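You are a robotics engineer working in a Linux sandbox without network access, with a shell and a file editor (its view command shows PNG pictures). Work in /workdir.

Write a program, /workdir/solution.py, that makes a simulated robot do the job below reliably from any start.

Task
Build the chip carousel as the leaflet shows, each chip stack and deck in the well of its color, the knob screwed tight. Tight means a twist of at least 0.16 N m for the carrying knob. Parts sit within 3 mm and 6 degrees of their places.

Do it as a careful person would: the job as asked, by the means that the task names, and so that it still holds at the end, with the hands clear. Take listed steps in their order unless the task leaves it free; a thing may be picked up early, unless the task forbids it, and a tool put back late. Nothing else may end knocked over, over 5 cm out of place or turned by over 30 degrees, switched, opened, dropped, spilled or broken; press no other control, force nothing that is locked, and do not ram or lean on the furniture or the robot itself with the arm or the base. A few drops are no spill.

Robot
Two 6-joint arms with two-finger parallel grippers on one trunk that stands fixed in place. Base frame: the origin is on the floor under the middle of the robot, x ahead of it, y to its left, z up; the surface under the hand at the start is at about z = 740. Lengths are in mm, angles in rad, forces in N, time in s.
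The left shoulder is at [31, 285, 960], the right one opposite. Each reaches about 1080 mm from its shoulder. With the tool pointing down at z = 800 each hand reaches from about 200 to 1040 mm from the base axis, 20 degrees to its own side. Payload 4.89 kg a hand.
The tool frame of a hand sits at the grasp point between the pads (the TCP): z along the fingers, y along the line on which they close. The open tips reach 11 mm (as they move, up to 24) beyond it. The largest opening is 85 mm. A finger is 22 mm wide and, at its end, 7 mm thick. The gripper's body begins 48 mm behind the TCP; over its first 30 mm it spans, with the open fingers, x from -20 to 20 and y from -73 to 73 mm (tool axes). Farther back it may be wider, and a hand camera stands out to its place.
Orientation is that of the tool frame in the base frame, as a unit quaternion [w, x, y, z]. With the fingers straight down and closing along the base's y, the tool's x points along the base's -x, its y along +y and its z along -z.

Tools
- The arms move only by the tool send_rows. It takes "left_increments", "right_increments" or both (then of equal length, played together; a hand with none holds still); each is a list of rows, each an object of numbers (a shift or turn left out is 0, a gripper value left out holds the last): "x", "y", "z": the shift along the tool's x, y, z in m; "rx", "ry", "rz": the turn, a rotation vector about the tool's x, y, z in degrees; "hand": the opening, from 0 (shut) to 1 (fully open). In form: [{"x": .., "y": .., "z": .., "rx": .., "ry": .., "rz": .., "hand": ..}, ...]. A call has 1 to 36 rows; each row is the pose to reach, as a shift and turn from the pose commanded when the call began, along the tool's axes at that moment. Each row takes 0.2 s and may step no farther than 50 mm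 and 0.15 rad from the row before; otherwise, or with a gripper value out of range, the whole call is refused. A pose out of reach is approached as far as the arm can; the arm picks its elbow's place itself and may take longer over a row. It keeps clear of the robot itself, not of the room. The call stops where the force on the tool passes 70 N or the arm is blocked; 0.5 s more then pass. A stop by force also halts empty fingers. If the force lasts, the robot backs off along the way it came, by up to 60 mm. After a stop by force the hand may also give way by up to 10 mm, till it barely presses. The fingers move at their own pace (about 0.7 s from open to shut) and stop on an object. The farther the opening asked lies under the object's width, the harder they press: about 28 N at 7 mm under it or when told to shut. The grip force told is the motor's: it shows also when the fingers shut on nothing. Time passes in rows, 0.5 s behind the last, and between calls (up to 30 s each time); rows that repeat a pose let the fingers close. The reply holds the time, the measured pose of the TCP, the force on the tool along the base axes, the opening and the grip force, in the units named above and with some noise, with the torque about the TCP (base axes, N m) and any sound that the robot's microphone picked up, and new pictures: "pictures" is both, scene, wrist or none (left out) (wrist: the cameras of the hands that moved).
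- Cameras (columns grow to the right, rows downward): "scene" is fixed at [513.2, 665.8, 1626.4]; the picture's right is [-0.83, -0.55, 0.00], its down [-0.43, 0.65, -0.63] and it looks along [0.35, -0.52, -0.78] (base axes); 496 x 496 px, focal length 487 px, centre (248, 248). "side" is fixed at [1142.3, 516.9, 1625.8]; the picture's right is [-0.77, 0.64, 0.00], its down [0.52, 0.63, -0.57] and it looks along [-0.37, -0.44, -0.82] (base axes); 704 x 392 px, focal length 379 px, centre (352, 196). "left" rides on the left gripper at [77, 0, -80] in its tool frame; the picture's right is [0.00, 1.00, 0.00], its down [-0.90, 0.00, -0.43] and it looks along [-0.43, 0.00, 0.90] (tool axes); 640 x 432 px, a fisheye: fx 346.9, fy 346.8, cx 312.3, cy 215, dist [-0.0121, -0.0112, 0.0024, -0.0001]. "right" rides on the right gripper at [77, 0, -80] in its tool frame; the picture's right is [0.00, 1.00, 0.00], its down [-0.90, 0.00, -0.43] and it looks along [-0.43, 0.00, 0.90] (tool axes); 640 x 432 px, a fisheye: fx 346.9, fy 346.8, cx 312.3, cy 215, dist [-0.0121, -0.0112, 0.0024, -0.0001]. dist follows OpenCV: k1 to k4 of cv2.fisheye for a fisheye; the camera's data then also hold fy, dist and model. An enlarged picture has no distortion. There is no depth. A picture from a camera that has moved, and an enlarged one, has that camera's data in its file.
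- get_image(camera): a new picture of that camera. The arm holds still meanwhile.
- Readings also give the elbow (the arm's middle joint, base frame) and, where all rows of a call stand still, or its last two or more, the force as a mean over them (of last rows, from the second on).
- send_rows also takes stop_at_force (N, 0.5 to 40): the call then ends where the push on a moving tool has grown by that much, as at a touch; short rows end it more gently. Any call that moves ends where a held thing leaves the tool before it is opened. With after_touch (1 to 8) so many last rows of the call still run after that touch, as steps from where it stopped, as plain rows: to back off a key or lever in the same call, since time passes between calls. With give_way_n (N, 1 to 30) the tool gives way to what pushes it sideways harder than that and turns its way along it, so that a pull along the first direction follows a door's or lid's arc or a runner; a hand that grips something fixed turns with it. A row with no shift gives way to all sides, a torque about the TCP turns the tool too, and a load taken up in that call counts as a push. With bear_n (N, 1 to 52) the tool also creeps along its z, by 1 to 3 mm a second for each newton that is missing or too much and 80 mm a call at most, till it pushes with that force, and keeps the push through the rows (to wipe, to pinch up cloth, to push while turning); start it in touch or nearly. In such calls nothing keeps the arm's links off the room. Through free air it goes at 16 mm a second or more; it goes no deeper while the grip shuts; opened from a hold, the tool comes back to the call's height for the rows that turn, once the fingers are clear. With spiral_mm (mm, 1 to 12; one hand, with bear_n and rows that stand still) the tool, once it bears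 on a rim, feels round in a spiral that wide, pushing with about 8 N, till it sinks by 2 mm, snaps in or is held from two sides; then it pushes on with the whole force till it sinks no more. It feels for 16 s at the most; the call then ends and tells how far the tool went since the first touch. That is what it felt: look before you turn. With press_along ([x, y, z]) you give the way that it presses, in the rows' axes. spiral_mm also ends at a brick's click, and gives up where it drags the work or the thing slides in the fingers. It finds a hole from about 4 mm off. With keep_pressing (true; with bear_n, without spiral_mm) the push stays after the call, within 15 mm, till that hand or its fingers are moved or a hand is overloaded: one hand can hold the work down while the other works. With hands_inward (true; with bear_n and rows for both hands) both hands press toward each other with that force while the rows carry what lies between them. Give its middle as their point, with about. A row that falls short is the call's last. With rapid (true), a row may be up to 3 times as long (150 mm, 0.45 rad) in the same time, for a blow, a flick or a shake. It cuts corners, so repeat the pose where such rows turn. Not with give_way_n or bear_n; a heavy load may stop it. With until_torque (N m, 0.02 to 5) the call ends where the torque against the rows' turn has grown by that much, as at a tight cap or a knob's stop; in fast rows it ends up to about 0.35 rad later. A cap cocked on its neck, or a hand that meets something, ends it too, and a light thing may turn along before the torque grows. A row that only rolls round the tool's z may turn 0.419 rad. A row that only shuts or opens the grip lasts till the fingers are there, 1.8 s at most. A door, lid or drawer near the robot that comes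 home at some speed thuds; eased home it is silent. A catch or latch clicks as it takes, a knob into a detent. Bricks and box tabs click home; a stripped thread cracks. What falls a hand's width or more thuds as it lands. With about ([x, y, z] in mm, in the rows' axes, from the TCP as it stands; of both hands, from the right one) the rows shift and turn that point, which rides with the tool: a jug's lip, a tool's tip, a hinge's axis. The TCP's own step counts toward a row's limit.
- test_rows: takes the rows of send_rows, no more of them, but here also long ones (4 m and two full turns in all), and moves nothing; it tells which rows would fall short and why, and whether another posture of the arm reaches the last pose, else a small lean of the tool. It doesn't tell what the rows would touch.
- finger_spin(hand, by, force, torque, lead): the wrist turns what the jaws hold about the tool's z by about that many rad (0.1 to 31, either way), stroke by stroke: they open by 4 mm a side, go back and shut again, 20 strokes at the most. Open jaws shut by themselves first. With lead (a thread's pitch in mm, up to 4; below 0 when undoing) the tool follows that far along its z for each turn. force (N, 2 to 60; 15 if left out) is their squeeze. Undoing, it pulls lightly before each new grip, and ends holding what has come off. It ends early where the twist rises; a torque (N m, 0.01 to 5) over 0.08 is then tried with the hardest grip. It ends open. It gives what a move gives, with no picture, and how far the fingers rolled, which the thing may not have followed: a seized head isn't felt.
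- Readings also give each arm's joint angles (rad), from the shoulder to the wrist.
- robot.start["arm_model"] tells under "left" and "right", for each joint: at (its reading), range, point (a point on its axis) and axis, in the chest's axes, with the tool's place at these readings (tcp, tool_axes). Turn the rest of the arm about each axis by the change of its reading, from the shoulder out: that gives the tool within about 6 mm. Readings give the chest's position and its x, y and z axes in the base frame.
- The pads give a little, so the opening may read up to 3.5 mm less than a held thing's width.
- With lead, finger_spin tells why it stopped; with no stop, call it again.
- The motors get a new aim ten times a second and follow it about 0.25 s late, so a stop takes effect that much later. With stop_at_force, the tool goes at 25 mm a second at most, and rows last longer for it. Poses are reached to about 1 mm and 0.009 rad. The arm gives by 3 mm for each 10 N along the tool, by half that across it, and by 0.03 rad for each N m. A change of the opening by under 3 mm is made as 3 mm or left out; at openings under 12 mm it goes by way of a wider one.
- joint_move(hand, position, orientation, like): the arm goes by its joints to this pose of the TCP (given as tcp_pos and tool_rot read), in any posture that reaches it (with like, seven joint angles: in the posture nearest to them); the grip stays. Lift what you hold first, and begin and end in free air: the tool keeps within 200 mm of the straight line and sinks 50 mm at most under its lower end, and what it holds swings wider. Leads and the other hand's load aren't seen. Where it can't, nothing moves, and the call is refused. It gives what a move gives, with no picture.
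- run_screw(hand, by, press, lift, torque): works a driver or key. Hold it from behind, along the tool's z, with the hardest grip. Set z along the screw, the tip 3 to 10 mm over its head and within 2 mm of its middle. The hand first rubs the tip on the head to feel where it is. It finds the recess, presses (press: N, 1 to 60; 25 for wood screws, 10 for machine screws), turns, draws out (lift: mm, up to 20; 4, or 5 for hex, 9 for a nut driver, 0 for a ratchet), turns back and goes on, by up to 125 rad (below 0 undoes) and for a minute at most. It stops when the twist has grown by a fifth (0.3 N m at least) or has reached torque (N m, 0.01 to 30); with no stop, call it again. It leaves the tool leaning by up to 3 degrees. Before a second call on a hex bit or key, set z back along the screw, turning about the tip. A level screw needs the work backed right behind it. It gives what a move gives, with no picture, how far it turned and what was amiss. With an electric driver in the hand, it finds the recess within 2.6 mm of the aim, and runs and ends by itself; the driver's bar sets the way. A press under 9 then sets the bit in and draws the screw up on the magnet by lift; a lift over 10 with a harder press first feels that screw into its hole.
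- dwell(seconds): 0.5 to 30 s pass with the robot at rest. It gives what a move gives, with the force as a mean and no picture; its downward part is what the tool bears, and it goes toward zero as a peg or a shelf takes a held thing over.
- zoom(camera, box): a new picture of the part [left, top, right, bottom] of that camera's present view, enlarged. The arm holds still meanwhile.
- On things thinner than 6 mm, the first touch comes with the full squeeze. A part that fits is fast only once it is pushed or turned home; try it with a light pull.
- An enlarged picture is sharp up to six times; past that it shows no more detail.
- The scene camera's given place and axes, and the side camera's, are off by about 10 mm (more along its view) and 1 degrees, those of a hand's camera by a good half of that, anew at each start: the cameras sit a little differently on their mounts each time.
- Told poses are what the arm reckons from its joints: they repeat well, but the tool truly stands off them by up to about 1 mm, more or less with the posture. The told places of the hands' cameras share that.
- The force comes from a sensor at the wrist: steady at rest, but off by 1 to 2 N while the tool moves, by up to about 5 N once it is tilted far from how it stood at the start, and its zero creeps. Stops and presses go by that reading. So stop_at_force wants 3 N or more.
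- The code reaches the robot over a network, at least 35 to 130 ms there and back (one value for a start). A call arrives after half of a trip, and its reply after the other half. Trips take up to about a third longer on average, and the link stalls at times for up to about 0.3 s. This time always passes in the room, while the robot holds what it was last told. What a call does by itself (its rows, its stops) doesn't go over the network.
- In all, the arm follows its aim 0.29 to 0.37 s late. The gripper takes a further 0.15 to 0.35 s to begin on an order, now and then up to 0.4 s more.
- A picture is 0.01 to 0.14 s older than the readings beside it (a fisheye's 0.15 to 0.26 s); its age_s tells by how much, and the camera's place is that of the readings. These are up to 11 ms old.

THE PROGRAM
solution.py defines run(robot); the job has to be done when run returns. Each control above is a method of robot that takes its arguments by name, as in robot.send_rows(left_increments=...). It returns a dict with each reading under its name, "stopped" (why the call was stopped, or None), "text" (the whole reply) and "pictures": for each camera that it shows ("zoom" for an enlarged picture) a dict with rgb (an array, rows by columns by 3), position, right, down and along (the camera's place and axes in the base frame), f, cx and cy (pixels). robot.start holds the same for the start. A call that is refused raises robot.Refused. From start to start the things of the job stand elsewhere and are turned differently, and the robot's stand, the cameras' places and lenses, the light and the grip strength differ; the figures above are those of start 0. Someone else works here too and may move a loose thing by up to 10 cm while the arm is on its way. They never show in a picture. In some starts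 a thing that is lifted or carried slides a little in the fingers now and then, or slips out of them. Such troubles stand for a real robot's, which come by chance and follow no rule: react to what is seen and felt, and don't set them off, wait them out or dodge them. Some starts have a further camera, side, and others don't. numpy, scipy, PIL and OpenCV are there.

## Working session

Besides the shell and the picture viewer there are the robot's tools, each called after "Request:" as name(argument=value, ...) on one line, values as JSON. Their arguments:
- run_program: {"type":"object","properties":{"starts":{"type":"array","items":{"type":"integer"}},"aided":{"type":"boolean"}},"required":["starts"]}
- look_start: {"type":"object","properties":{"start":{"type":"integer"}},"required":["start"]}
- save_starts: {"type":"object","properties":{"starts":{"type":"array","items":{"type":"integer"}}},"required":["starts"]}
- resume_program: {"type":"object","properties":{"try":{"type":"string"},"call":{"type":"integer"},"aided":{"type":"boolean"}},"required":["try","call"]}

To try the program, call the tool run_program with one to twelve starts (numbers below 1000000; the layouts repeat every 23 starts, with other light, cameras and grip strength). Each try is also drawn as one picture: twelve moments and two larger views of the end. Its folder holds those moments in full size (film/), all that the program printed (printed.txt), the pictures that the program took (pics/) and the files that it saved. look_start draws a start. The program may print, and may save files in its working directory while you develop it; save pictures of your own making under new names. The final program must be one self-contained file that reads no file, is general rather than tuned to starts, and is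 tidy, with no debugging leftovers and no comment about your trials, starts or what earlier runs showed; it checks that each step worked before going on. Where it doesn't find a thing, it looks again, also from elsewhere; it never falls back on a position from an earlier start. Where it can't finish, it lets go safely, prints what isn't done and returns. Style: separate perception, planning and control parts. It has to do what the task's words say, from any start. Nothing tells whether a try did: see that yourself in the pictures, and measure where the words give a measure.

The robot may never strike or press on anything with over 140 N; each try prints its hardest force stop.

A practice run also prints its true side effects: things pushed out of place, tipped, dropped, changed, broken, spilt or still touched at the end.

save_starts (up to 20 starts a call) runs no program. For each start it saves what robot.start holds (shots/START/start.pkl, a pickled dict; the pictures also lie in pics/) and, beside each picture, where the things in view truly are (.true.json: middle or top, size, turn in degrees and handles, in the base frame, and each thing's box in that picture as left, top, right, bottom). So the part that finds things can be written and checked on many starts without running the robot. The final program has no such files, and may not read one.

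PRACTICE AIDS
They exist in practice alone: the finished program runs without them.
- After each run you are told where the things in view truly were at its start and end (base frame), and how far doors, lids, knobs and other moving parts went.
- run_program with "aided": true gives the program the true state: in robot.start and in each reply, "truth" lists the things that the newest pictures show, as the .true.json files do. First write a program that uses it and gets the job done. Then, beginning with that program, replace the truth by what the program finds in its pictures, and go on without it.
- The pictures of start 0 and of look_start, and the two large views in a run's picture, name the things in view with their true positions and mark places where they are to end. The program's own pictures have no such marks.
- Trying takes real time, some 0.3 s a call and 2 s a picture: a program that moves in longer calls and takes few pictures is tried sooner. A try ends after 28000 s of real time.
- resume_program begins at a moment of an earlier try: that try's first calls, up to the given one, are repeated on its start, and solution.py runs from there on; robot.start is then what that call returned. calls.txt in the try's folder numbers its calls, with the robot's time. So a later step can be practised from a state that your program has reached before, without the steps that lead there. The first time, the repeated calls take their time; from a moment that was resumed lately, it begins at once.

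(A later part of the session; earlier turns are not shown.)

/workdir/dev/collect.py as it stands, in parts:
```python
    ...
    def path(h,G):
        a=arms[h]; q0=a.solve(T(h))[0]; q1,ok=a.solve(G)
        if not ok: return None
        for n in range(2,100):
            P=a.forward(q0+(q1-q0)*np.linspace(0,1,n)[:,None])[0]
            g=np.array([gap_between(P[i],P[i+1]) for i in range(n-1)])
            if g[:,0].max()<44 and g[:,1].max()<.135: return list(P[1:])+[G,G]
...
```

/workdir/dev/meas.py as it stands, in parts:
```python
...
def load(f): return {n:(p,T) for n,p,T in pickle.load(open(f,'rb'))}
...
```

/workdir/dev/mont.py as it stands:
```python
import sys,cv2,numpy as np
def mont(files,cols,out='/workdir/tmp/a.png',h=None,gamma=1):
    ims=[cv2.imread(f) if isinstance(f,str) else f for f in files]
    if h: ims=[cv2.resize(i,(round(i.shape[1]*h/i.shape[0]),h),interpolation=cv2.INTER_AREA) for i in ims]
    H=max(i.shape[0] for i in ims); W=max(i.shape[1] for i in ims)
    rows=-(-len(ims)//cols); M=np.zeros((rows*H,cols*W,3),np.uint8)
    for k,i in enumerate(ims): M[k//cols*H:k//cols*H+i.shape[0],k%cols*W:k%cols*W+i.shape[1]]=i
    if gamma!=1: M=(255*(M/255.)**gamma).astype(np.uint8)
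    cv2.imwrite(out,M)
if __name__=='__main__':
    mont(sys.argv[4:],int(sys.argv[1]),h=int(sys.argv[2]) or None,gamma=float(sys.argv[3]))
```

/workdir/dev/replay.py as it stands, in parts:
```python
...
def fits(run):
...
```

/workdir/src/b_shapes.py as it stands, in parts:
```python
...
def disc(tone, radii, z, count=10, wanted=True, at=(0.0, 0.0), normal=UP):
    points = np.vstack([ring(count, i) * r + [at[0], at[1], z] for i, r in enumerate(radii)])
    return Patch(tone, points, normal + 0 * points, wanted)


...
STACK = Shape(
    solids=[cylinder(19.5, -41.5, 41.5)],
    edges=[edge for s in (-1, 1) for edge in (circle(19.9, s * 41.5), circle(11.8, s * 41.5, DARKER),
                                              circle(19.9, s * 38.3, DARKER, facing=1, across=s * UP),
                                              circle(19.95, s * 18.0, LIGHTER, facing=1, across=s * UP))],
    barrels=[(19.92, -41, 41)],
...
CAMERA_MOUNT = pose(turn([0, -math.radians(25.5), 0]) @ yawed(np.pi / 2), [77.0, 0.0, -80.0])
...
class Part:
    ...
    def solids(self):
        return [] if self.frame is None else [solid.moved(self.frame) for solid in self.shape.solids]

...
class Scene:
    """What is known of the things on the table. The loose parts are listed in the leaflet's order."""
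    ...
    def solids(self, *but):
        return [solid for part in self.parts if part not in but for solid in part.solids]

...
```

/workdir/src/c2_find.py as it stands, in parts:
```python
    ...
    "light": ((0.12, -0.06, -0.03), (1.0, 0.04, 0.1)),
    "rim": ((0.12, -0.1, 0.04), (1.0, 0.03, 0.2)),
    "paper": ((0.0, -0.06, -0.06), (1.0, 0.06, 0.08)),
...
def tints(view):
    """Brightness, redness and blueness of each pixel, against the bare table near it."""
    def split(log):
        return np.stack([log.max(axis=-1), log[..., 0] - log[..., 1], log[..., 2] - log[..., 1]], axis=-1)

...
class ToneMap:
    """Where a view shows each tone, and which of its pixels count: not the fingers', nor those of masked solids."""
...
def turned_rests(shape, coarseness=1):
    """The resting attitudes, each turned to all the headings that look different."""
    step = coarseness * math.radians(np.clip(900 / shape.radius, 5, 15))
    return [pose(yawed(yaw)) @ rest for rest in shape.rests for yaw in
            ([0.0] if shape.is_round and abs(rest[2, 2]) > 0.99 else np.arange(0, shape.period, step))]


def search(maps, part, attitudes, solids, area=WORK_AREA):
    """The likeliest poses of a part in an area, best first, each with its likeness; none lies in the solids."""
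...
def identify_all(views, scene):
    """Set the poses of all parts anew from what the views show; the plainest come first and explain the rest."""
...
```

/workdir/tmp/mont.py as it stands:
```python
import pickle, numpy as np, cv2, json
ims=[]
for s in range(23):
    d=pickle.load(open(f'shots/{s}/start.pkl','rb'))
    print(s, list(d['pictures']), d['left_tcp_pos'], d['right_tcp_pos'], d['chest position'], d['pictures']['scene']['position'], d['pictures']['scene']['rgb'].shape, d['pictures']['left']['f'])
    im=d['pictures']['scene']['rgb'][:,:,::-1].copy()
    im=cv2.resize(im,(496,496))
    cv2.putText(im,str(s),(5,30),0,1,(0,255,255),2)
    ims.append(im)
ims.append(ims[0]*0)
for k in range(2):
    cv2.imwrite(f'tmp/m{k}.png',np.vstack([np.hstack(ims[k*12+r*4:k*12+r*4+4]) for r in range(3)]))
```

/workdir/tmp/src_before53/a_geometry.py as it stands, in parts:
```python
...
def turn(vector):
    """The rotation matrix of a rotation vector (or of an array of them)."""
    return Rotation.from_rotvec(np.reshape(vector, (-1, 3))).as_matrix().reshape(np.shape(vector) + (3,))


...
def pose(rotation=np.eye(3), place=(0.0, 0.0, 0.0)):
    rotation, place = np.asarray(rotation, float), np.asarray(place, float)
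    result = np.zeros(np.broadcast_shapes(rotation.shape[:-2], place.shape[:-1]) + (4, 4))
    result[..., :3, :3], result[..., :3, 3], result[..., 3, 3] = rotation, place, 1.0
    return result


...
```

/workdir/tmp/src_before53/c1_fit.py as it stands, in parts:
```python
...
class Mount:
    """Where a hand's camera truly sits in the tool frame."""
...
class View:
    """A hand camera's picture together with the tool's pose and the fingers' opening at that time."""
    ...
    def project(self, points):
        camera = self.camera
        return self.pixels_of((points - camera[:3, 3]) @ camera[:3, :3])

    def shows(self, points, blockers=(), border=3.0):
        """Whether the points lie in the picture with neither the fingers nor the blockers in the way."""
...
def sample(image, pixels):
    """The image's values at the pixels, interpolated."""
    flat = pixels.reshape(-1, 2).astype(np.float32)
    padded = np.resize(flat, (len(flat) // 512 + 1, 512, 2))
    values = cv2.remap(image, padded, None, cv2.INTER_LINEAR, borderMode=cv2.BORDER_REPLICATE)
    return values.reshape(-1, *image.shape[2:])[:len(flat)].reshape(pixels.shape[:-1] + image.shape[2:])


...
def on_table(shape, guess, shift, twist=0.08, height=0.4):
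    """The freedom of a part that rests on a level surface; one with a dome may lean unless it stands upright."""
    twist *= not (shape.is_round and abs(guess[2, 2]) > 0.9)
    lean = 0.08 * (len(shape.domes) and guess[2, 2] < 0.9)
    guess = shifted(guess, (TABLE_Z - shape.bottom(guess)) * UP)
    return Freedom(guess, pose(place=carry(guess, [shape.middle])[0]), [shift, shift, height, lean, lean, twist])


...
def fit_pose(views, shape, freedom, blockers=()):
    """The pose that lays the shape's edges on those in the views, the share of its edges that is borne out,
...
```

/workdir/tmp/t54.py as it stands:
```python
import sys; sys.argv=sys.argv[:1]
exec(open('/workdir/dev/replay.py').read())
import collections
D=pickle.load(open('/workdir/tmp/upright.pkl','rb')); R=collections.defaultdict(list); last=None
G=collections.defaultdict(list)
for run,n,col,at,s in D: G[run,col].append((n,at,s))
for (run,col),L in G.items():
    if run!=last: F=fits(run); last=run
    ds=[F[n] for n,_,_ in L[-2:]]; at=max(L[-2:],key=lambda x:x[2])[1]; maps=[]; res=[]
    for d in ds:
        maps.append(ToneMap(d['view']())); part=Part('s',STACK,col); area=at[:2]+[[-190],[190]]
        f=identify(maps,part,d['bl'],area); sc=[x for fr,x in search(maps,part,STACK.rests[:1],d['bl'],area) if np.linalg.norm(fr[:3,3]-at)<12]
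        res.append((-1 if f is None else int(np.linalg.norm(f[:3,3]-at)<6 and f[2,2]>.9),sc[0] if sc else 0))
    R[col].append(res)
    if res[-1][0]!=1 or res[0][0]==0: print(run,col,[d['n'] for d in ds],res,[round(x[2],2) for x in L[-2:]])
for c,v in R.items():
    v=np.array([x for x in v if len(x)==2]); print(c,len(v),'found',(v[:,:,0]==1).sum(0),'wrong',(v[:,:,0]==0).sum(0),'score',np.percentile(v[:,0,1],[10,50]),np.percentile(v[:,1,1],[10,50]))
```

```bash
cd /workdir; python3 dev/mont.py 3 330 1 runs/022_start135/fit110.jpg runs/022_start139/fit084.jpg runs/022_start142/fit062.jpg runs/022_start135/fit111.jpg runs/022_start139/fit085.jpg runs/022_start142/fit063.jpg
```

```text
(no output)
```

View /workdir/tmp/a.png

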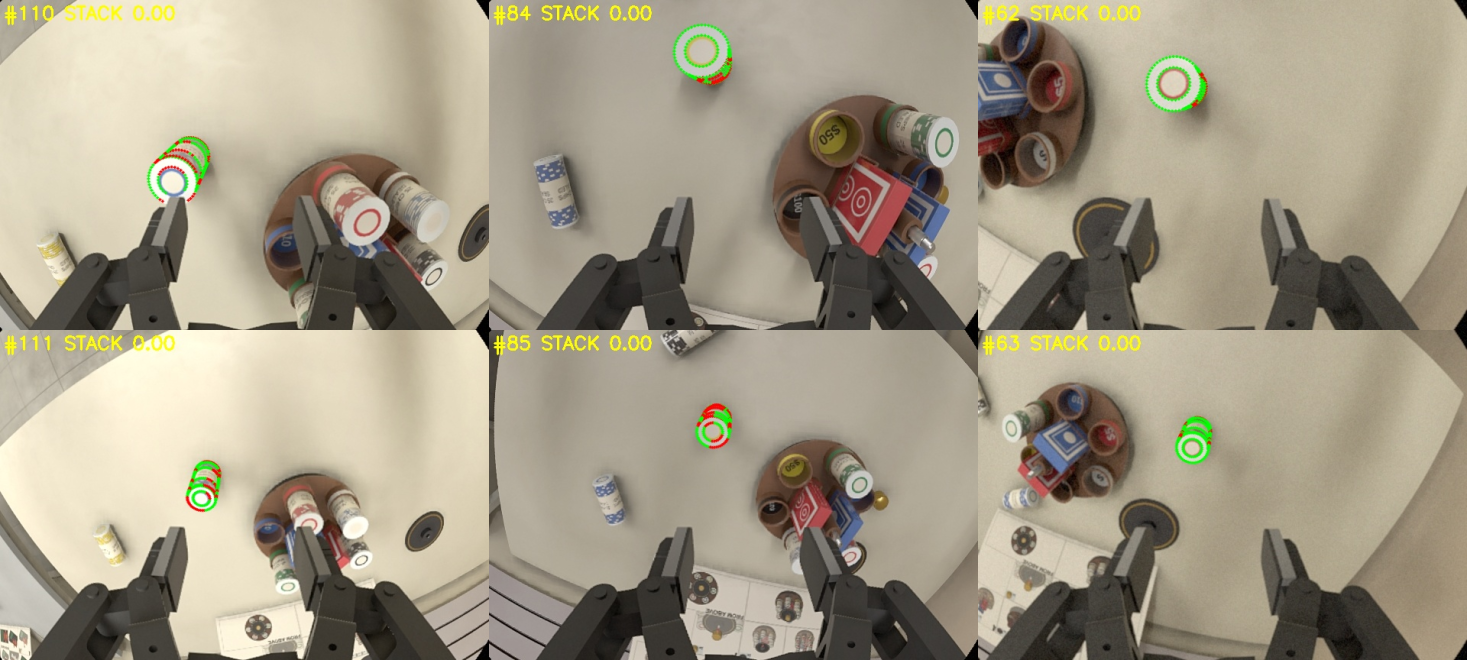

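```bash
cd /workdir; cat > tmp/t55.py <<'EOF'
import sys; sys.argv=sys.argv[:1]
exec(open('/workdir/dev/replay.py').read())
D=pickle.load(open('/workdir/tmp/upright.pkl','rb')); last=None
for run,n,col,at,s in D:
    if run!=last: F=fits(run); last=run; print()
    if s<.55: continue
    d=F[n]; v=d['view'](); T=tints(v); pts=disc('x',(16,),41.5).points+at; ok=v.shows(pts,d['bl'])
    if ok.sum()<5: continue
    t=np.median(sample(T,v.project(pts[ok])),axis=0)
    if t[0]<.15 or t[2]<.05: print(run[-3:],n,t,np.median(sample(v.rgb,v.project(pts[ok])),axis=0),end='; ')
EOF
python3 tmp/t55.py
```

```text
132 50 [ 0.03 -0.    0.03] [133.5 129.5 123. ]; 132 99 [ 0.13 -0.03  0.11] [156.  143.  130.5]; 
133 15 [-0.02  0.    0.01] [137.  132.5 119. ]; 133 16 [ 0.03 -0.    0.01] [159.  154.5 141. ]; 
134 40 [-0.03 -0.    0.01] [128.  122.5 111. ]; 134 41 [-0.03  0.   -0.  ] [155.  145.  127.5]; 
135 49 [ 0.42 -0.    0.01] [254.  254.  245.5]; 135 62 [ 0.4  -0.    0.01] [249.5 249.5 235. ]; 135 76 [0.   0.02 0.02] [187.5 176.5 146. ]; 135 77 [0.08 0.03 0.03] [221.5 195.5 173.5]; 135 110 [ 0.37  0.   -0.  ] [251.5 253.5 242. ]; 135 111 [ 0.31  0.   -0.  ] [253.5 255.  254. ]; 

137 110 [0.06 0.   0.01] [188.5 167.  136.5]; 137 111 [-0.  0.  0.] [187.5 172.5 149.5]; 
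138 15 [ 0.13  0.   -0.01] [158.5 149.5 131. ]; 138 16 [ 0.01 -0.05 -0.02] [137.5 142.  123. ]; 138 119 [ 0.13 -0.05  0.11] [116. 113. 106.]; 


141 54 [ 0.02  0.   -0.  ] [237.  202.5 177. ]; 141 55 [ 0.04 -0.    0.01] [216. 194. 160.]; 141 88 [-0.02  0.01 -0.  ] [155.5 141.  118. ]; 141 89 [ 0.02 -0.    0.01] [181.5 167.  143. ]; 
142 41 [-0.03  0.    0.  ] [137. 125. 101.]; 142 42 [ 0.  0. -0.] [159.5 148.5 119.5]; 142 76 [ 0.03 -0.    0.01] [154.  145.5 124. ]; 142 77 [ 0.08 -0.01  0.03] [171.5 160.5 142.5]; 
```

```bash
cd /workdir; sed -i 's/"rim": ((0.12, -0.1, 0.04), (1.0, 0.03, 0.2))/"rim": ((0.12, -0.1, -0.03), (1.0, 0.03, 0.2))/' src/c2_find.py; python3 tmp/t54.py; grep -l "identify_all" tmp/*.py dev/*.py
```

```text
022_start139 yellow [84, 85] [(-1, 0), (-1, np.float32(0.46596295))] [np.float64(0.69), np.float64(0.8)]
022_start142 red [62, 63] [(-1, 0), (-1, np.float32(0.52176875))] [np.float64(0.72), np.float64(0.85)]
white 11 found [ 9 11] wrong [0 0] score [0.   0.75] [0.73 0.75]
blue 11 found [ 7 11] wrong [0 0] score [0.   0.67] [0.61 0.74]
black 11 found [ 7 11] wrong [0 0] score [0.   0.77] [0.76 0.79]
green 11 found [ 7 11] wrong [0 0] score [0.  0.6] [0.67 0.76]
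red 11 found [ 8 10] wrong [0 0] score [0.   0.75] [0.62 0.76]
yellow 11 found [ 8 10] wrong [0 0] score [0.   0.71] [0.74 0.76]
tmp/t14.py
dev/caltest.py
```

```bash
cd /workdir; cat tmp/t14.py; ls runs | cut -c1-3 | uniq -c | tr '\n' ' '; ls runs/022_start132/pics | sed -n '9,22p' | tr '\n' ' '; grep -n "CALIBRATE" -A0 runs/022_start132/trace.txt; grep -m3 -n "^   -> " runs/022_start132/trace.txt | cut -c1-250; head -c 500 runs/022_start132/pics/001_right.json
```

```text
exec(open('/workdir/dev/data.py').read())
print([(p.name,round(p.shape.radius)) for p in Scene().parts])
for r in RUNS[int(sys.argv[1]):int(sys.argv[2])]:
    V,M,truth=load(r)
    for h in('left','right'):
        t0=time.time(); maps=[ToneMap(V[k]) for k in V if k.startswith('survey'+h)]
        sc=Scene(); identify_all(maps,sc,sc.parts)
        print(r[-2:],h,f'{time.time()-t0:.0f}s','|'.join(f'{p.name[:7]} {err(p,p.frame,truth)[0]:.0f}' if p.frame is not None else '-' for p in sc.parts),flush=True)
      1 003       1 004       1 005       1 006      12 007       2 008       2 009       2 010       4 011       6 012      12 013      12 014       3 015       8 016       2 017       8 018       4 019      12 020       8 021      11 022 004_right.json 004_right.png 006_right.json 006_right.png 009_right.json 009_right.png 011_right.json 011_right.png 014_zoom.json 014_zoom.png 016_zoom.json 016_zoom.png 019_zoom.json 019_zoom.png 7:CALIBRATE right 
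--
24:CALIBRATE left 
18:   -> (True, [array([-0.,  0., -0.,  0.,  0., -0.]), array([-3.7, -0.4, -4.9,  2.2,  5.4,  5.2])]) 7.7s
46:   -> (True, [array([ 4.6, -3.4,  6.5,  0.1, 10. , -2.1]), array([-3.7, -0.4, -4.9,  2.2,  5.4,  5.2])]) 9.6s
47:   -> leaflet[1159.5  250.8  873.4]1 carousel[805.4 249.8 817.6]1 ball race[706.8 439.3 744.8]1 drum[837.4 616.8 790.1]1 blue deck[608.1  37.1 785.7]1 red deck[1062.   -70.3  785.6]1 white stack[875.7 100.8 759.3]0 red stack[985.3  54.6 759.2]0 blhead: cannot open 'runs/022_start132/pics/001_right.json' for reading: No such file or directory
```

```bash
cd /workdir; cat > tmp/t56.py <<'EOF'
import sys,re,json; A=sys.argv[1:]; sys.argv=sys.argv[:1]
exec(open('/workdir/dev/replay.py').read())
def surveys(run):
    L=[l for l in open(run+'/trace.txt') if l.startswith('   -> ')]
    k=next(i for i,l in enumerate(L) if 'leaflet[' in l)
    ms=[np.array(x.split(','),float) for x in re.findall(r'array\(\[(.*?)\]\)',L[k-1])]
    ref={m[0].strip():np.array(m[1].split(),float) for m in re.findall(r'([a-z ]+)\[(.*?)\]',L[k][5:])}
    V={}
    for side,m in zip(('left','right'),ms):
        M=Mount(); M.true=CAMERA_MOUNT@pose(turn(m[3:]/1000),m[:3]); V[side]=[]
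        for f in sorted(glob.glob(f'{run}/pics/*_{side}.json'),key=lambda f:int(os.path.basename(f).split('_')[0]))[1:5]:
            p=json.load(open(f)); p['rgb']=cv2.imread(f[:-4]+'png')[:,:,::-1].copy()
            R=np.array([p['right'],p['down'],p['along']]).T@CAMERA_MOUNT[:3,:3].T
            V[side].append(View(p,np.array(p['position'])-R@CAMERA_MOUNT[:3,3],85,M))
    return V,ref
def diff(sc,ref): return [(p.name,None if p.frame is None else (int(np.linalg.norm(p.middle-ref[p.name])),round(p.frame[2,2]))) for p in sc.parts if p.name in ref and (p.frame is None or np.linalg.norm(p.middle-ref[p.name])>15)]
if __name__=='__main__':
  for run in sorted(glob.glob('/workdir/runs/02[02]_*'))[int(A[0])::2]:
    V,ref=surveys(run); out=[]
    for side in V:
        sc=Scene(); identify_all(V[side],sc); out.append([d for d in diff(sc,ref) if d[1] and 'stack' in d[0]])
    for side in V: V[side][0].mount.frame=V[side][0].mount.true
    sc=Scene(); identify_all(V['right']+V['left'],sc); print(run[-3:],len(ref),diff(sc,ref),'per hand',out,flush=True)
EOF
(OMP_NUM_THREADS=1 python3 tmp/t56.py 0 > tmp/o0.txt 2>&1 & OMP_NUM_THREADS=1 python3 tmp/t56.py 1 > tmp/o1.txt 2>&1; wait); cat tmp/o0.txt tmp/o1.txt
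```

```text
120 14 [] per hand [[('white stack', (16, 0))], []]
122 14 [] per hand [[], []]
124 14 [] per hand [[], []]
126 14 [] per hand [[('white stack', (487, 0))], []]
128 14 [] per hand [[('white stack', (19, 0))], []]
130 14 [] per hand [[], []]
132 14 [] per hand [[], []]
134 14 [] per hand [[], []]
136 14 [] per hand [[('blue stack', (57, 1))], []]
138 14 [] per hand [[], []]
140 14 [] per hand [[], []]
142 14 [] per hand [[], []]
121 14 [] per hand [[], []]
123 14 [] per hand [[], []]
125 14 [] per hand [[], []]
127 14 [] per hand [[], []]
129 14 [] per hand [[], []]
131 14 [] per hand [[], []]
133 14 [] per hand [[], []]
135 14 [] per hand [[], [('black stack', (36, 1))]]
137 14 [('blue deck', None)] per hand [[], []]
139 14 [] per hand [[], []]
141 14 [] per hand [[], []]
```

```bash
cd /workdir; grep -n -m3 "FIND\|IDENTIFY" runs/022_start137/trace.txt; cat > tmp/t57.py <<'EOF'
__name__='x'
exec(open('/workdir/tmp/t56.py').read())
up=STACK.upright_patches
_fp=fit_pose
for r,side,col in (('022_start136','left','blue'),('022_start135','right','black')):
    V,ref=surveys('/workdir/runs/'+r)
    for name,p in (('old',STACK.patches),('new',up)):
        STACK.upright_patches=p
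        sc=Scene(); identify_all(V[side],sc); print(r,name,diff(sc,ref))
        part=[q for q in sc.parts if q.name==col+' stack'][0]; maps=[ToneMap(v) for v in V[side]]
        for f,s in search(maps,part,turned_rests(STACK),sc.solids(part)): print('    ',f[:3,3],round(s,2),[ (round(x[1],2),x[2]) for x in [fit_pose(V[side],STACK,on_table(STACK,f,4,.12),sc.solids(part))]],ref[part.name])
EOF
python3 tmp/t57.py
```

```text
58:FIND blue deck
68:  IDENTIFY blue deck 8 (array([472.9, -67.7, 785.6]), array([0., 0., 1.]))
022_start136 old [('red deck', (48, 0)), ('blue stack', None)]
     [933.37 -82.83 759.5 ] 0.52 [(np.float64(0.34), 711)] [937.2 -92.3 759.2]
     [ 933.37 -100.07  781.5 ] 0.51 [(np.float64(0.21), 497)] [937.2 -92.3 759.2]
     [605.82 -77.08 759.5 ] 0.41 [(np.float64(0.02), 167)] [937.2 -92.3 759.2]
     [956.35 -94.32 759.5 ] 0.4 [(np.float64(0.23), 600)] [937.2 -92.3 759.2]
022_start136 new [('red deck', (48, 0)), ('blue stack', (57, 1))]
     [904.63 -59.84 781.5 ] 0.58 [(np.float64(0.24), 651)] [937.2 -92.3 759.2]
     [933.37 -82.83 759.5 ] 0.52 [(np.float64(0.34), 711)] [937.2 -92.3 759.2]
     [605.82 -77.08 759.5 ] 0.41 [(np.float64(0.02), 167)] [937.2 -92.3 759.2]
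     [956.35 -94.32 759.5 ] 0.4 [(np.float64(0.23), 600)] [937.2 -92.3 759.2]
022_start135 old [('ball race', (18, 1)), ('drum', (20, 1)), ('black stack', None), ('cover', (18, 1))]
     [427.69  55.08 759.5 ] 0.5 [(np.float64(0.06), 469)] [910.6 340.9 759.1]
     [ 427.69 -105.81  759.5 ] 0.49 [(np.float64(0.06), 412)] [910.6 340.9 759.1]
     [427.69  83.81 759.5 ] 0.48 [(np.float64(0.06), 475)] [910.6 340.9 759.1]
     [427.69  26.35 759.5 ] 0.48 [(np.float64(0.06), 468)] [910.6 340.9 759.1]
022_start135 new [('ball race', (18, 1)), ('drum', (20, 1)), ('black stack', (36, 1)), ('cover', (18, 1))]
     [887.4  313.67 781.5 ] 0.56 [(np.float64(0.18), 551)] [910.6 340.9 759.1]
     [577.09 175.76 781.5 ] 0.52 [(np.float64(0.18), 525)] [910.6 340.9 759.1]
     [669.03 -13.87 781.5 ] 0.51 [(np.float64(0.16), 637)] [910.6 340.9 759.1]
     [600.08 158.52 781.5 ] 0.5 [(np.float64(0.16), 569)] [910.6 340.9 759.1]
```

```bash
cd /workdir; cat src/a_geometry.py src/d1_kinematics.py; dev/build.sh final; python3 - <<'EOF'
import ast,re,collections
s=open('/workdir/solution.py').read(); t=ast.parse(s)
names=collections.Counter(re.findall(r'[A-Za-z_]\w*',s))
defs=[n.name for n in ast.walk(t) if isinstance(n,(ast.FunctionDef,ast.ClassDef))]+[x.id for n in t.body if isinstance(n,ast.Assign) for tg in n.targets for x in ast.walk(tg) if isinstance(x,ast.Name)]+[a.asname or a.name for n in t.body if isinstance(n,(ast.Import,ast.ImportFrom)) for a in n.names]
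print('unused',[d for d in defs if names[d]<2]); print('long',[(i+1,len(l)) for i,l in enumerate(s.split('\n')) if len(l)>124])
print([l for l in s.split('\n') if re.search(r'print\(|open\(|truth|trial|start \d|debug',l)])
EOF
```

```text
"""Build the chip carousel: ball race, drum, decks, chip stacks, cover and knob, in the leaflet's order.

The file has six parts: geometry, the parts' shapes, perception, planning, control and the job.
Lengths are in mm, angles in rad, forces in N; a pose is a 4 x 4 matrix in the base frame.
"""
import contextlib
import itertools
import math
from dataclasses import dataclass, replace
from functools import cached_property, lru_cache

import cv2
import numpy as np
from scipy.spatial.transform import Rotation

# ======================================================================================================
# Geometry
# ======================================================================================================

TABLE_Z = 740.0
UP = np.array([0.0, 0.0, 1.0])
TOOL_DOWN = np.diag([-1.0, 1.0, -1.0])


def turn(vector):
    """The rotation matrix of a rotation vector (or of an array of them)."""
    return Rotation.from_rotvec(np.reshape(vector, (-1, 3))).as_matrix().reshape(np.shape(vector) + (3,))


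def turn_vector(matrix):
    return Rotation.from_matrix(np.reshape(matrix, (-1, 3, 3))).as_rotvec().reshape(np.shape(matrix)[:-1])


def yawed(angle):
    return turn(np.multiply.outer(angle, UP))


def pose(rotation=np.eye(3), place=(0.0, 0.0, 0.0)):
    rotation, place = np.asarray(rotation, float), np.asarray(place, float)
    result = np.zeros(np.broadcast_shapes(rotation.shape[:-2], place.shape[:-1]) + (4, 4))
    result[..., :3, :3], result[..., :3, 3], result[..., 3, 3] = rotation, place, 1.0
    return result


def inverse(frame):
    return np.linalg.inv(frame)


def shifted(frame, shift):
    """The pose moved along the base axes."""
    return pose(frame[..., :3, :3], frame[..., :3, 3] + shift)


def carry(frame, points):
    """Points given in a frame (or in each of many frames), in the frame's parent."""
    return np.asarray(points, float) @ np.swapaxes(frame[..., :3, :3], -1, -2) + frame[..., None, :3, 3]


def unit(vector):
    return vector / (np.linalg.norm(vector, axis=-1, keepdims=True) + 1e-12)


def dot(a, b):
    return np.sum(a * b, axis=-1)


def aligned(a, b):
    """The least rotation that takes direction a to direction b."""
    axis = np.cross(a, b)
    return turn(unit(axis) * math.atan2(np.linalg.norm(axis), np.dot(a, b)))


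def gap_between(a, b):
    """Distance and angle between two poses."""
    return np.linalg.norm(a[:3, 3] - b[:3, 3]), np.linalg.norm(turn_vector(a[:3, :3].T @ b[:3, :3]))


def ring(count, start=0.0):
    """Unit vectors evenly spread round the z axis."""
    angle = start + np.arange(count) * 2 * np.pi / count
    return np.stack([np.cos(angle), np.sin(angle), np.zeros(count)], axis=-1)


def grid(*axes):
    return np.stack(np.meshgrid(*axes, indexing="ij"), axis=-1).reshape(-1, len(axes))


class Solid:
    """A box, or a cylinder along its own z, given by its middle's pose and its half sizes."""

    def __init__(self, frame, half, is_round):
        self.frame, self.half, self.is_round = frame, np.asarray(half, float), is_round

    def moved(self, frame):
        return Solid(frame @ self.frame, self.half, self.is_round)

    @cached_property
    def bounds(self):
        """The lowest and highest corner of an upright box round the solid."""
        reach = np.abs(self.frame[:3, :3]) @ self.half
        return self.frame[:3, 3] - reach, self.frame[:3, 3] + reach

    def heights(self, frames):
        """The solid's lowest and highest z when it is moved by each of the frames."""
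        x, y, z, middle = np.moveaxis((frames @ self.frame)[..., 2, :], -1, 0)
        flat = np.hypot(x, y) * self.half[0] if self.is_round else np.abs(x) * self.half[0] + np.abs(y) * self.half[1]
        return middle - flat - np.abs(z) * self.half[2], middle + flat + np.abs(z) * self.half[2]

    def local(self, points):
        return (points - self.frame[:3, 3]) @ self.frame[:3, :3]

    def distance(self, points):
        """Signed distance from the surface."""
        p = np.abs(self.local(points))
        if self.is_round:
            excess = [np.hypot(p[..., 0], p[..., 1]) - self.half[0], p[..., 2] - self.half[2]]
        else:
            excess = [p[..., i] - self.half[i] for i in range(3)]
        outside = np.sqrt(sum(np.maximum(e, 0) ** 2 for e in excess))
        return outside + np.minimum(np.maximum.reduce(excess), 0)

    def hides(self, eye, points, grown=0.0):
        """Whether the solid, grown by a margin, cuts the lines from the eye to the points."""
        start, half = self.local(eye), self.half + grown
        way = self.local(points) - start + 1e-9
        near, far = np.zeros(way.shape[:-1]), np.ones(way.shape[:-1])
        for i in [2] if self.is_round else range(3):
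            a, b = (-half[i] - start[i]) / way[..., i], (half[i] - start[i]) / way[..., i]
            near, far = np.maximum(near, np.minimum(a, b)), np.minimum(far, np.maximum(a, b))
        if self.is_round:
            square, middle = dot(way[..., :2], way[..., :2]), -way[..., :2] @ start[:2]
            root = np.sqrt(np.maximum(middle ** 2 - square * (start[:2] @ start[:2] - half[0] ** 2), 0))
            near, far = np.maximum(near, (middle - root) / square), np.minimum(far, (middle + root) / square)
        return near < far

    def skin(self, spacing):
        """Points on the surface."""
        x, y, z = (np.linspace(-h, h, 2 + int(2 * h / spacing)) for h in self.half)
        if self.is_round:
            rim = ring(max(8, int(2 * np.pi * self.half[0] / spacing))) * self.half[0]
            disc = grid(x, y, z[[0, -1]])
            points = np.vstack([rim + h * UP for h in z] + [disc[np.hypot(disc[:, 0], disc[:, 1]) < self.half[0]]])
        else:
            points = grid(x, y, z)
            points = points[(np.abs(points) > self.half - 1e-6).any(axis=1)]
        return carry(self.frame, points)


def cylinder(radius, low, high, at=(0.0, 0.0)):
    return Solid(pose(place=[at[0], at[1], (low + high) / 2]), [radius, radius, (high - low) / 2], True)


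def box(low, high):
    low, high = np.array(low, float), np.array(high, float)
    return Solid(pose(place=(low + high) / 2), np.abs(high - low) / 2, False)


# ======================================================================================================
# Planning
# ======================================================================================================

class Arm:
    """One arm's kinematics in its elbow-up posture; the link lengths come from the robot's own model."""

    JOINTS = [0, 1, 3, 4, 5, 6]
    LEAST_BEND = 0.16

    def __init__(self, side, start):
        model = start["arm_model"][side]
        point, axis = np.array(model["point"]), np.array(model["axis"])
        self.side, self.sign = side, -np.sign(axis[0][2])
        self.base = point[0] + start["chest position"]
        across = axis[1]

        def length(a, b):
            return np.linalg.norm((a - b) - across * np.dot(a - b, across))

        self.upper, self.fore = length(point[3], point[1]), length(point[4], point[3])
        self.wrist = abs(np.dot(point[6] - point[5], axis[5]))
        self.offset = abs(np.dot(point[5] - point[0], across))
        self.hand = np.dot(model["tcp"] - point[5], model["tool_axes"][2])
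        self.low, self.high = np.array(model["range"])[self.JOINTS].T + [[0.04], [-0.04]]
        self.low[2], self.low[4] = self.LEAST_BEND, 0.35
        self.high[4] = np.pi - 0.35

    def solve(self, tools):
        """Joint angles for tool poses, and whether each pose is within reach and range."""
        x, z = tools[..., :3, 0], tools[..., :3, 2]
        centre = tools[..., :3, 3] - self.hand * z - self.base
        flat = np.maximum(np.hypot(centre[..., 0], centre[..., 1]), self.offset)
        heading = np.arctan2(centre[..., 1], centre[..., 0]) + self.sign * np.arcsin(self.offset / flat)
        ahead = np.stack([np.cos(heading), np.sin(heading), 0 * heading], axis=-1)
        across = np.cross(UP, ahead)
        link = unit(np.cross(z, across))
        out, up = dot(centre - self.wrist * link, ahead), (centre - self.wrist * link)[..., 2]
        cosine = (out ** 2 + up ** 2 - self.upper ** 2 - self.fore ** 2) / (2 * self.upper * self.fore)
        elbow = np.arccos(np.clip(cosine, -1, 1))
        shoulder = np.arctan2(out, up) - np.arctan2(self.fore * np.sin(elbow), self.upper + self.fore * np.cos(elbow))
        pitch = np.arctan2(-link[..., 2], dot(link, ahead))
        joints = np.stack([-self.sign * heading, shoulder, elbow, shoulder + elbow - pitch,
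                           np.pi / 2 + self.sign * np.arcsin(np.clip(dot(z, across), -1, 1)),
                           self.sign * np.arctan2(dot(x, np.cross(z, link)), -dot(x, link))], axis=-1)
        return joints, ((joints >= self.low) & (joints <= self.high)).all(axis=-1)

    def forward(self, joints):
        """Tool poses for joint angles, and points along the arm from the elbow to the wrist's centre."""
        q = [joints[..., i, None] for i in range(6)]
        ahead = np.concatenate([np.cos(q[0]), -self.sign * np.sin(q[0]), 0 * q[0]], axis=-1)
        across = np.cross(UP, ahead)
        elbow = self.base + self.upper * (np.sin(q[1]) * ahead + np.cos(q[1]) * UP)
        wrist = elbow + self.fore * (np.sin(q[1] + q[2]) * ahead + np.cos(q[1] + q[2]) * UP)
        link = np.cos(q[1] + q[2] - q[3]) * ahead - np.sin(q[1] + q[2] - q[3]) * UP
        knee = wrist - self.sign * self.offset * across
        centre = knee + self.wrist * link
        z = np.sin(q[4]) * np.cross(across, link) - self.sign * np.cos(q[4]) * across
        x = self.sign * np.sin(q[5]) * np.cross(z, link) - np.cos(q[5]) * link
        tools = pose(np.stack([x, np.cross(z, x), z], axis=-1), centre + self.hand * z)
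        points = [elbow + (wrist - elbow) * t for t in (0, 0.25, 0.5, 0.75, 1)]
        return tools, np.stack(points + [(wrist + knee) / 2, knee, (knee + centre) / 2, centre], axis=-2)
1977 solution.py
unused ['run']
long [(315, 125), (429, 125), (486, 131), (651, 127), (1061, 127), (1305, 142), (1322, 125), (1325, 133), (1408, 126), (1670, 126), (1794, 125)]
['                print(f"{part.name}: {trouble}")', '            print(f"Stopped: {reason}")', '    print("Not done: " + ", ".join(left) if left else "The carousel is built and its knob is tight.")']
```

```bash
cd /workdir; grep -nE '^.{121,}$' src/*.py | sed 's/^src\///'
```

```text
b_shapes.py:160:    + [edge for s in (-1, 1) for edge in (printed(24.7, 40.75, s * Y_AXIS, LIGHTER), printed(19.8, 34.4, s * Y_AXIS, DARKER),
b_shapes.py:274:    body = [box([-58, -15, -125], [-32, 15, -82]), box([62, -12, -119], [97, 12, -84]), box([35, -12, -150], [75, 12, -110])]
b_shapes.py:331:            return np.inf if part.frame is None or self.carousel.frame is None else gap_between(part.frame, self.carousel.frame)[0]
b_shapes.py:350:        known = np.array([part.middle for part in self.parts if part.frame is not None] + [[850, 430, 0], [850, -430, 0]])
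c1_fit.py:129:        self.found = self.offsets[best] + self.STEP * np.clip(0.5 * (before - after) / (before - 2 * at + after - 1e-9), -1, 1)
c2_find.py:186:    maps, order = [ToneMap(view) for view in views], [DRUM, scene.carousel.shape, LEAFLET, COVER, DECK, STACK, RACE, KNOB]
d2_plan.py:14:        rows = np.flatnonzero(((low < solid.bounds[1] + gaps[:, None]) & (high > solid.bounds[0] - gaps[:, None])).all(axis=1))
d2_plan.py:84:                away = np.linalg.norm(self.arm.forward(probes)[0][:, None, :3, 3] - [start[:3, 3], goal[:3, 3]], axis=-1)
d2_plan.py:155:    is_fit = is_reached & (strain(joints) < 1.0) & (np.minimum(*reach.room(joints)) > 25) & (tools[:, 2, 3] > TABLE_Z + 150)
d2_plan.py:231:    if shape.is_round and abs(frame[2, 2]) > 0.95:  # it counts as turned with the hand, so that every grip can lay it down
d2_plan.py:245:    costs = costs[rows] + tilt_of(picks[rows]) ** 2 + strain(joints[rows]) + room_cost(picks[rows], rises[rows], rows, 14)
d2_plan.py:258:        for i, j, cost in zip(rows[r], e, totals[r, e] + room_cost(places[r, e], ends_rises[e], rows[r], 5 if entry > TABLE_Z + 100 else 14)):
d2_plan.py:269:    costs = strain(reach.arm.solve(tools)[0]) + tilt_of(tools) ** 2 + np.maximum(1 - room / 4, 0) ** 2 + turning + end_costs
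d2_plan.py:275:    spots = grid(*(np.arange(low, high, 15.0) for low, high in zip(outline.min(axis=0), outline.max(axis=0))), [TABLE_Z + 3])
d2_plan.py:278:    costs = np.where(room > 15, (np.maximum(90 - room, 0) / 60) ** 2 + np.linalg.norm(spots[:, :2] - near[:2], axis=1) / 800, np.inf)
d2_plan.py:339:                      for transfer in transfers(arm, part, start, ends, solids + self.parked[arm.side], entry, most_tilt,
d2_plan.py:361:        return sorted({(*t.end[:2, 3].round(-1), t.end[2, 2].round()): t for t in found[::-1]}.values(), key=lambda t: t.cost)
e_control.py:72:            stopped = self.send([dict(zip(("x", "y", "z", "rx", "ry", "rz"), row)) for row in values.tolist()], **options)
f_job.py:60:            found = viewpoint(reach, hand.tool, tools, costs, points, self.scene.solids(about, hand.part), riding, avoid)
f_job.py:110:        centres = np.float32([part.middle[:2] for part in [self.scene.carousel, *self.scene.loose] if part.frame is not None])
f_job.py:182:        frame, support, count = fit_resting(view, part.shape, part.frame, shift, [*self.scene.solids(part), *in_the_way])
f_job.py:234:        choice = placement(self.reach(hand, open_for(hand.width)), hand.part.shape, hand.hold, ends, entry, hand.tool, costs)
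f_job.py:352:        return part, planner.next_transfer(part, part.frame, scene.carousel.frame, solids) or planner.aside(part, solids)
```

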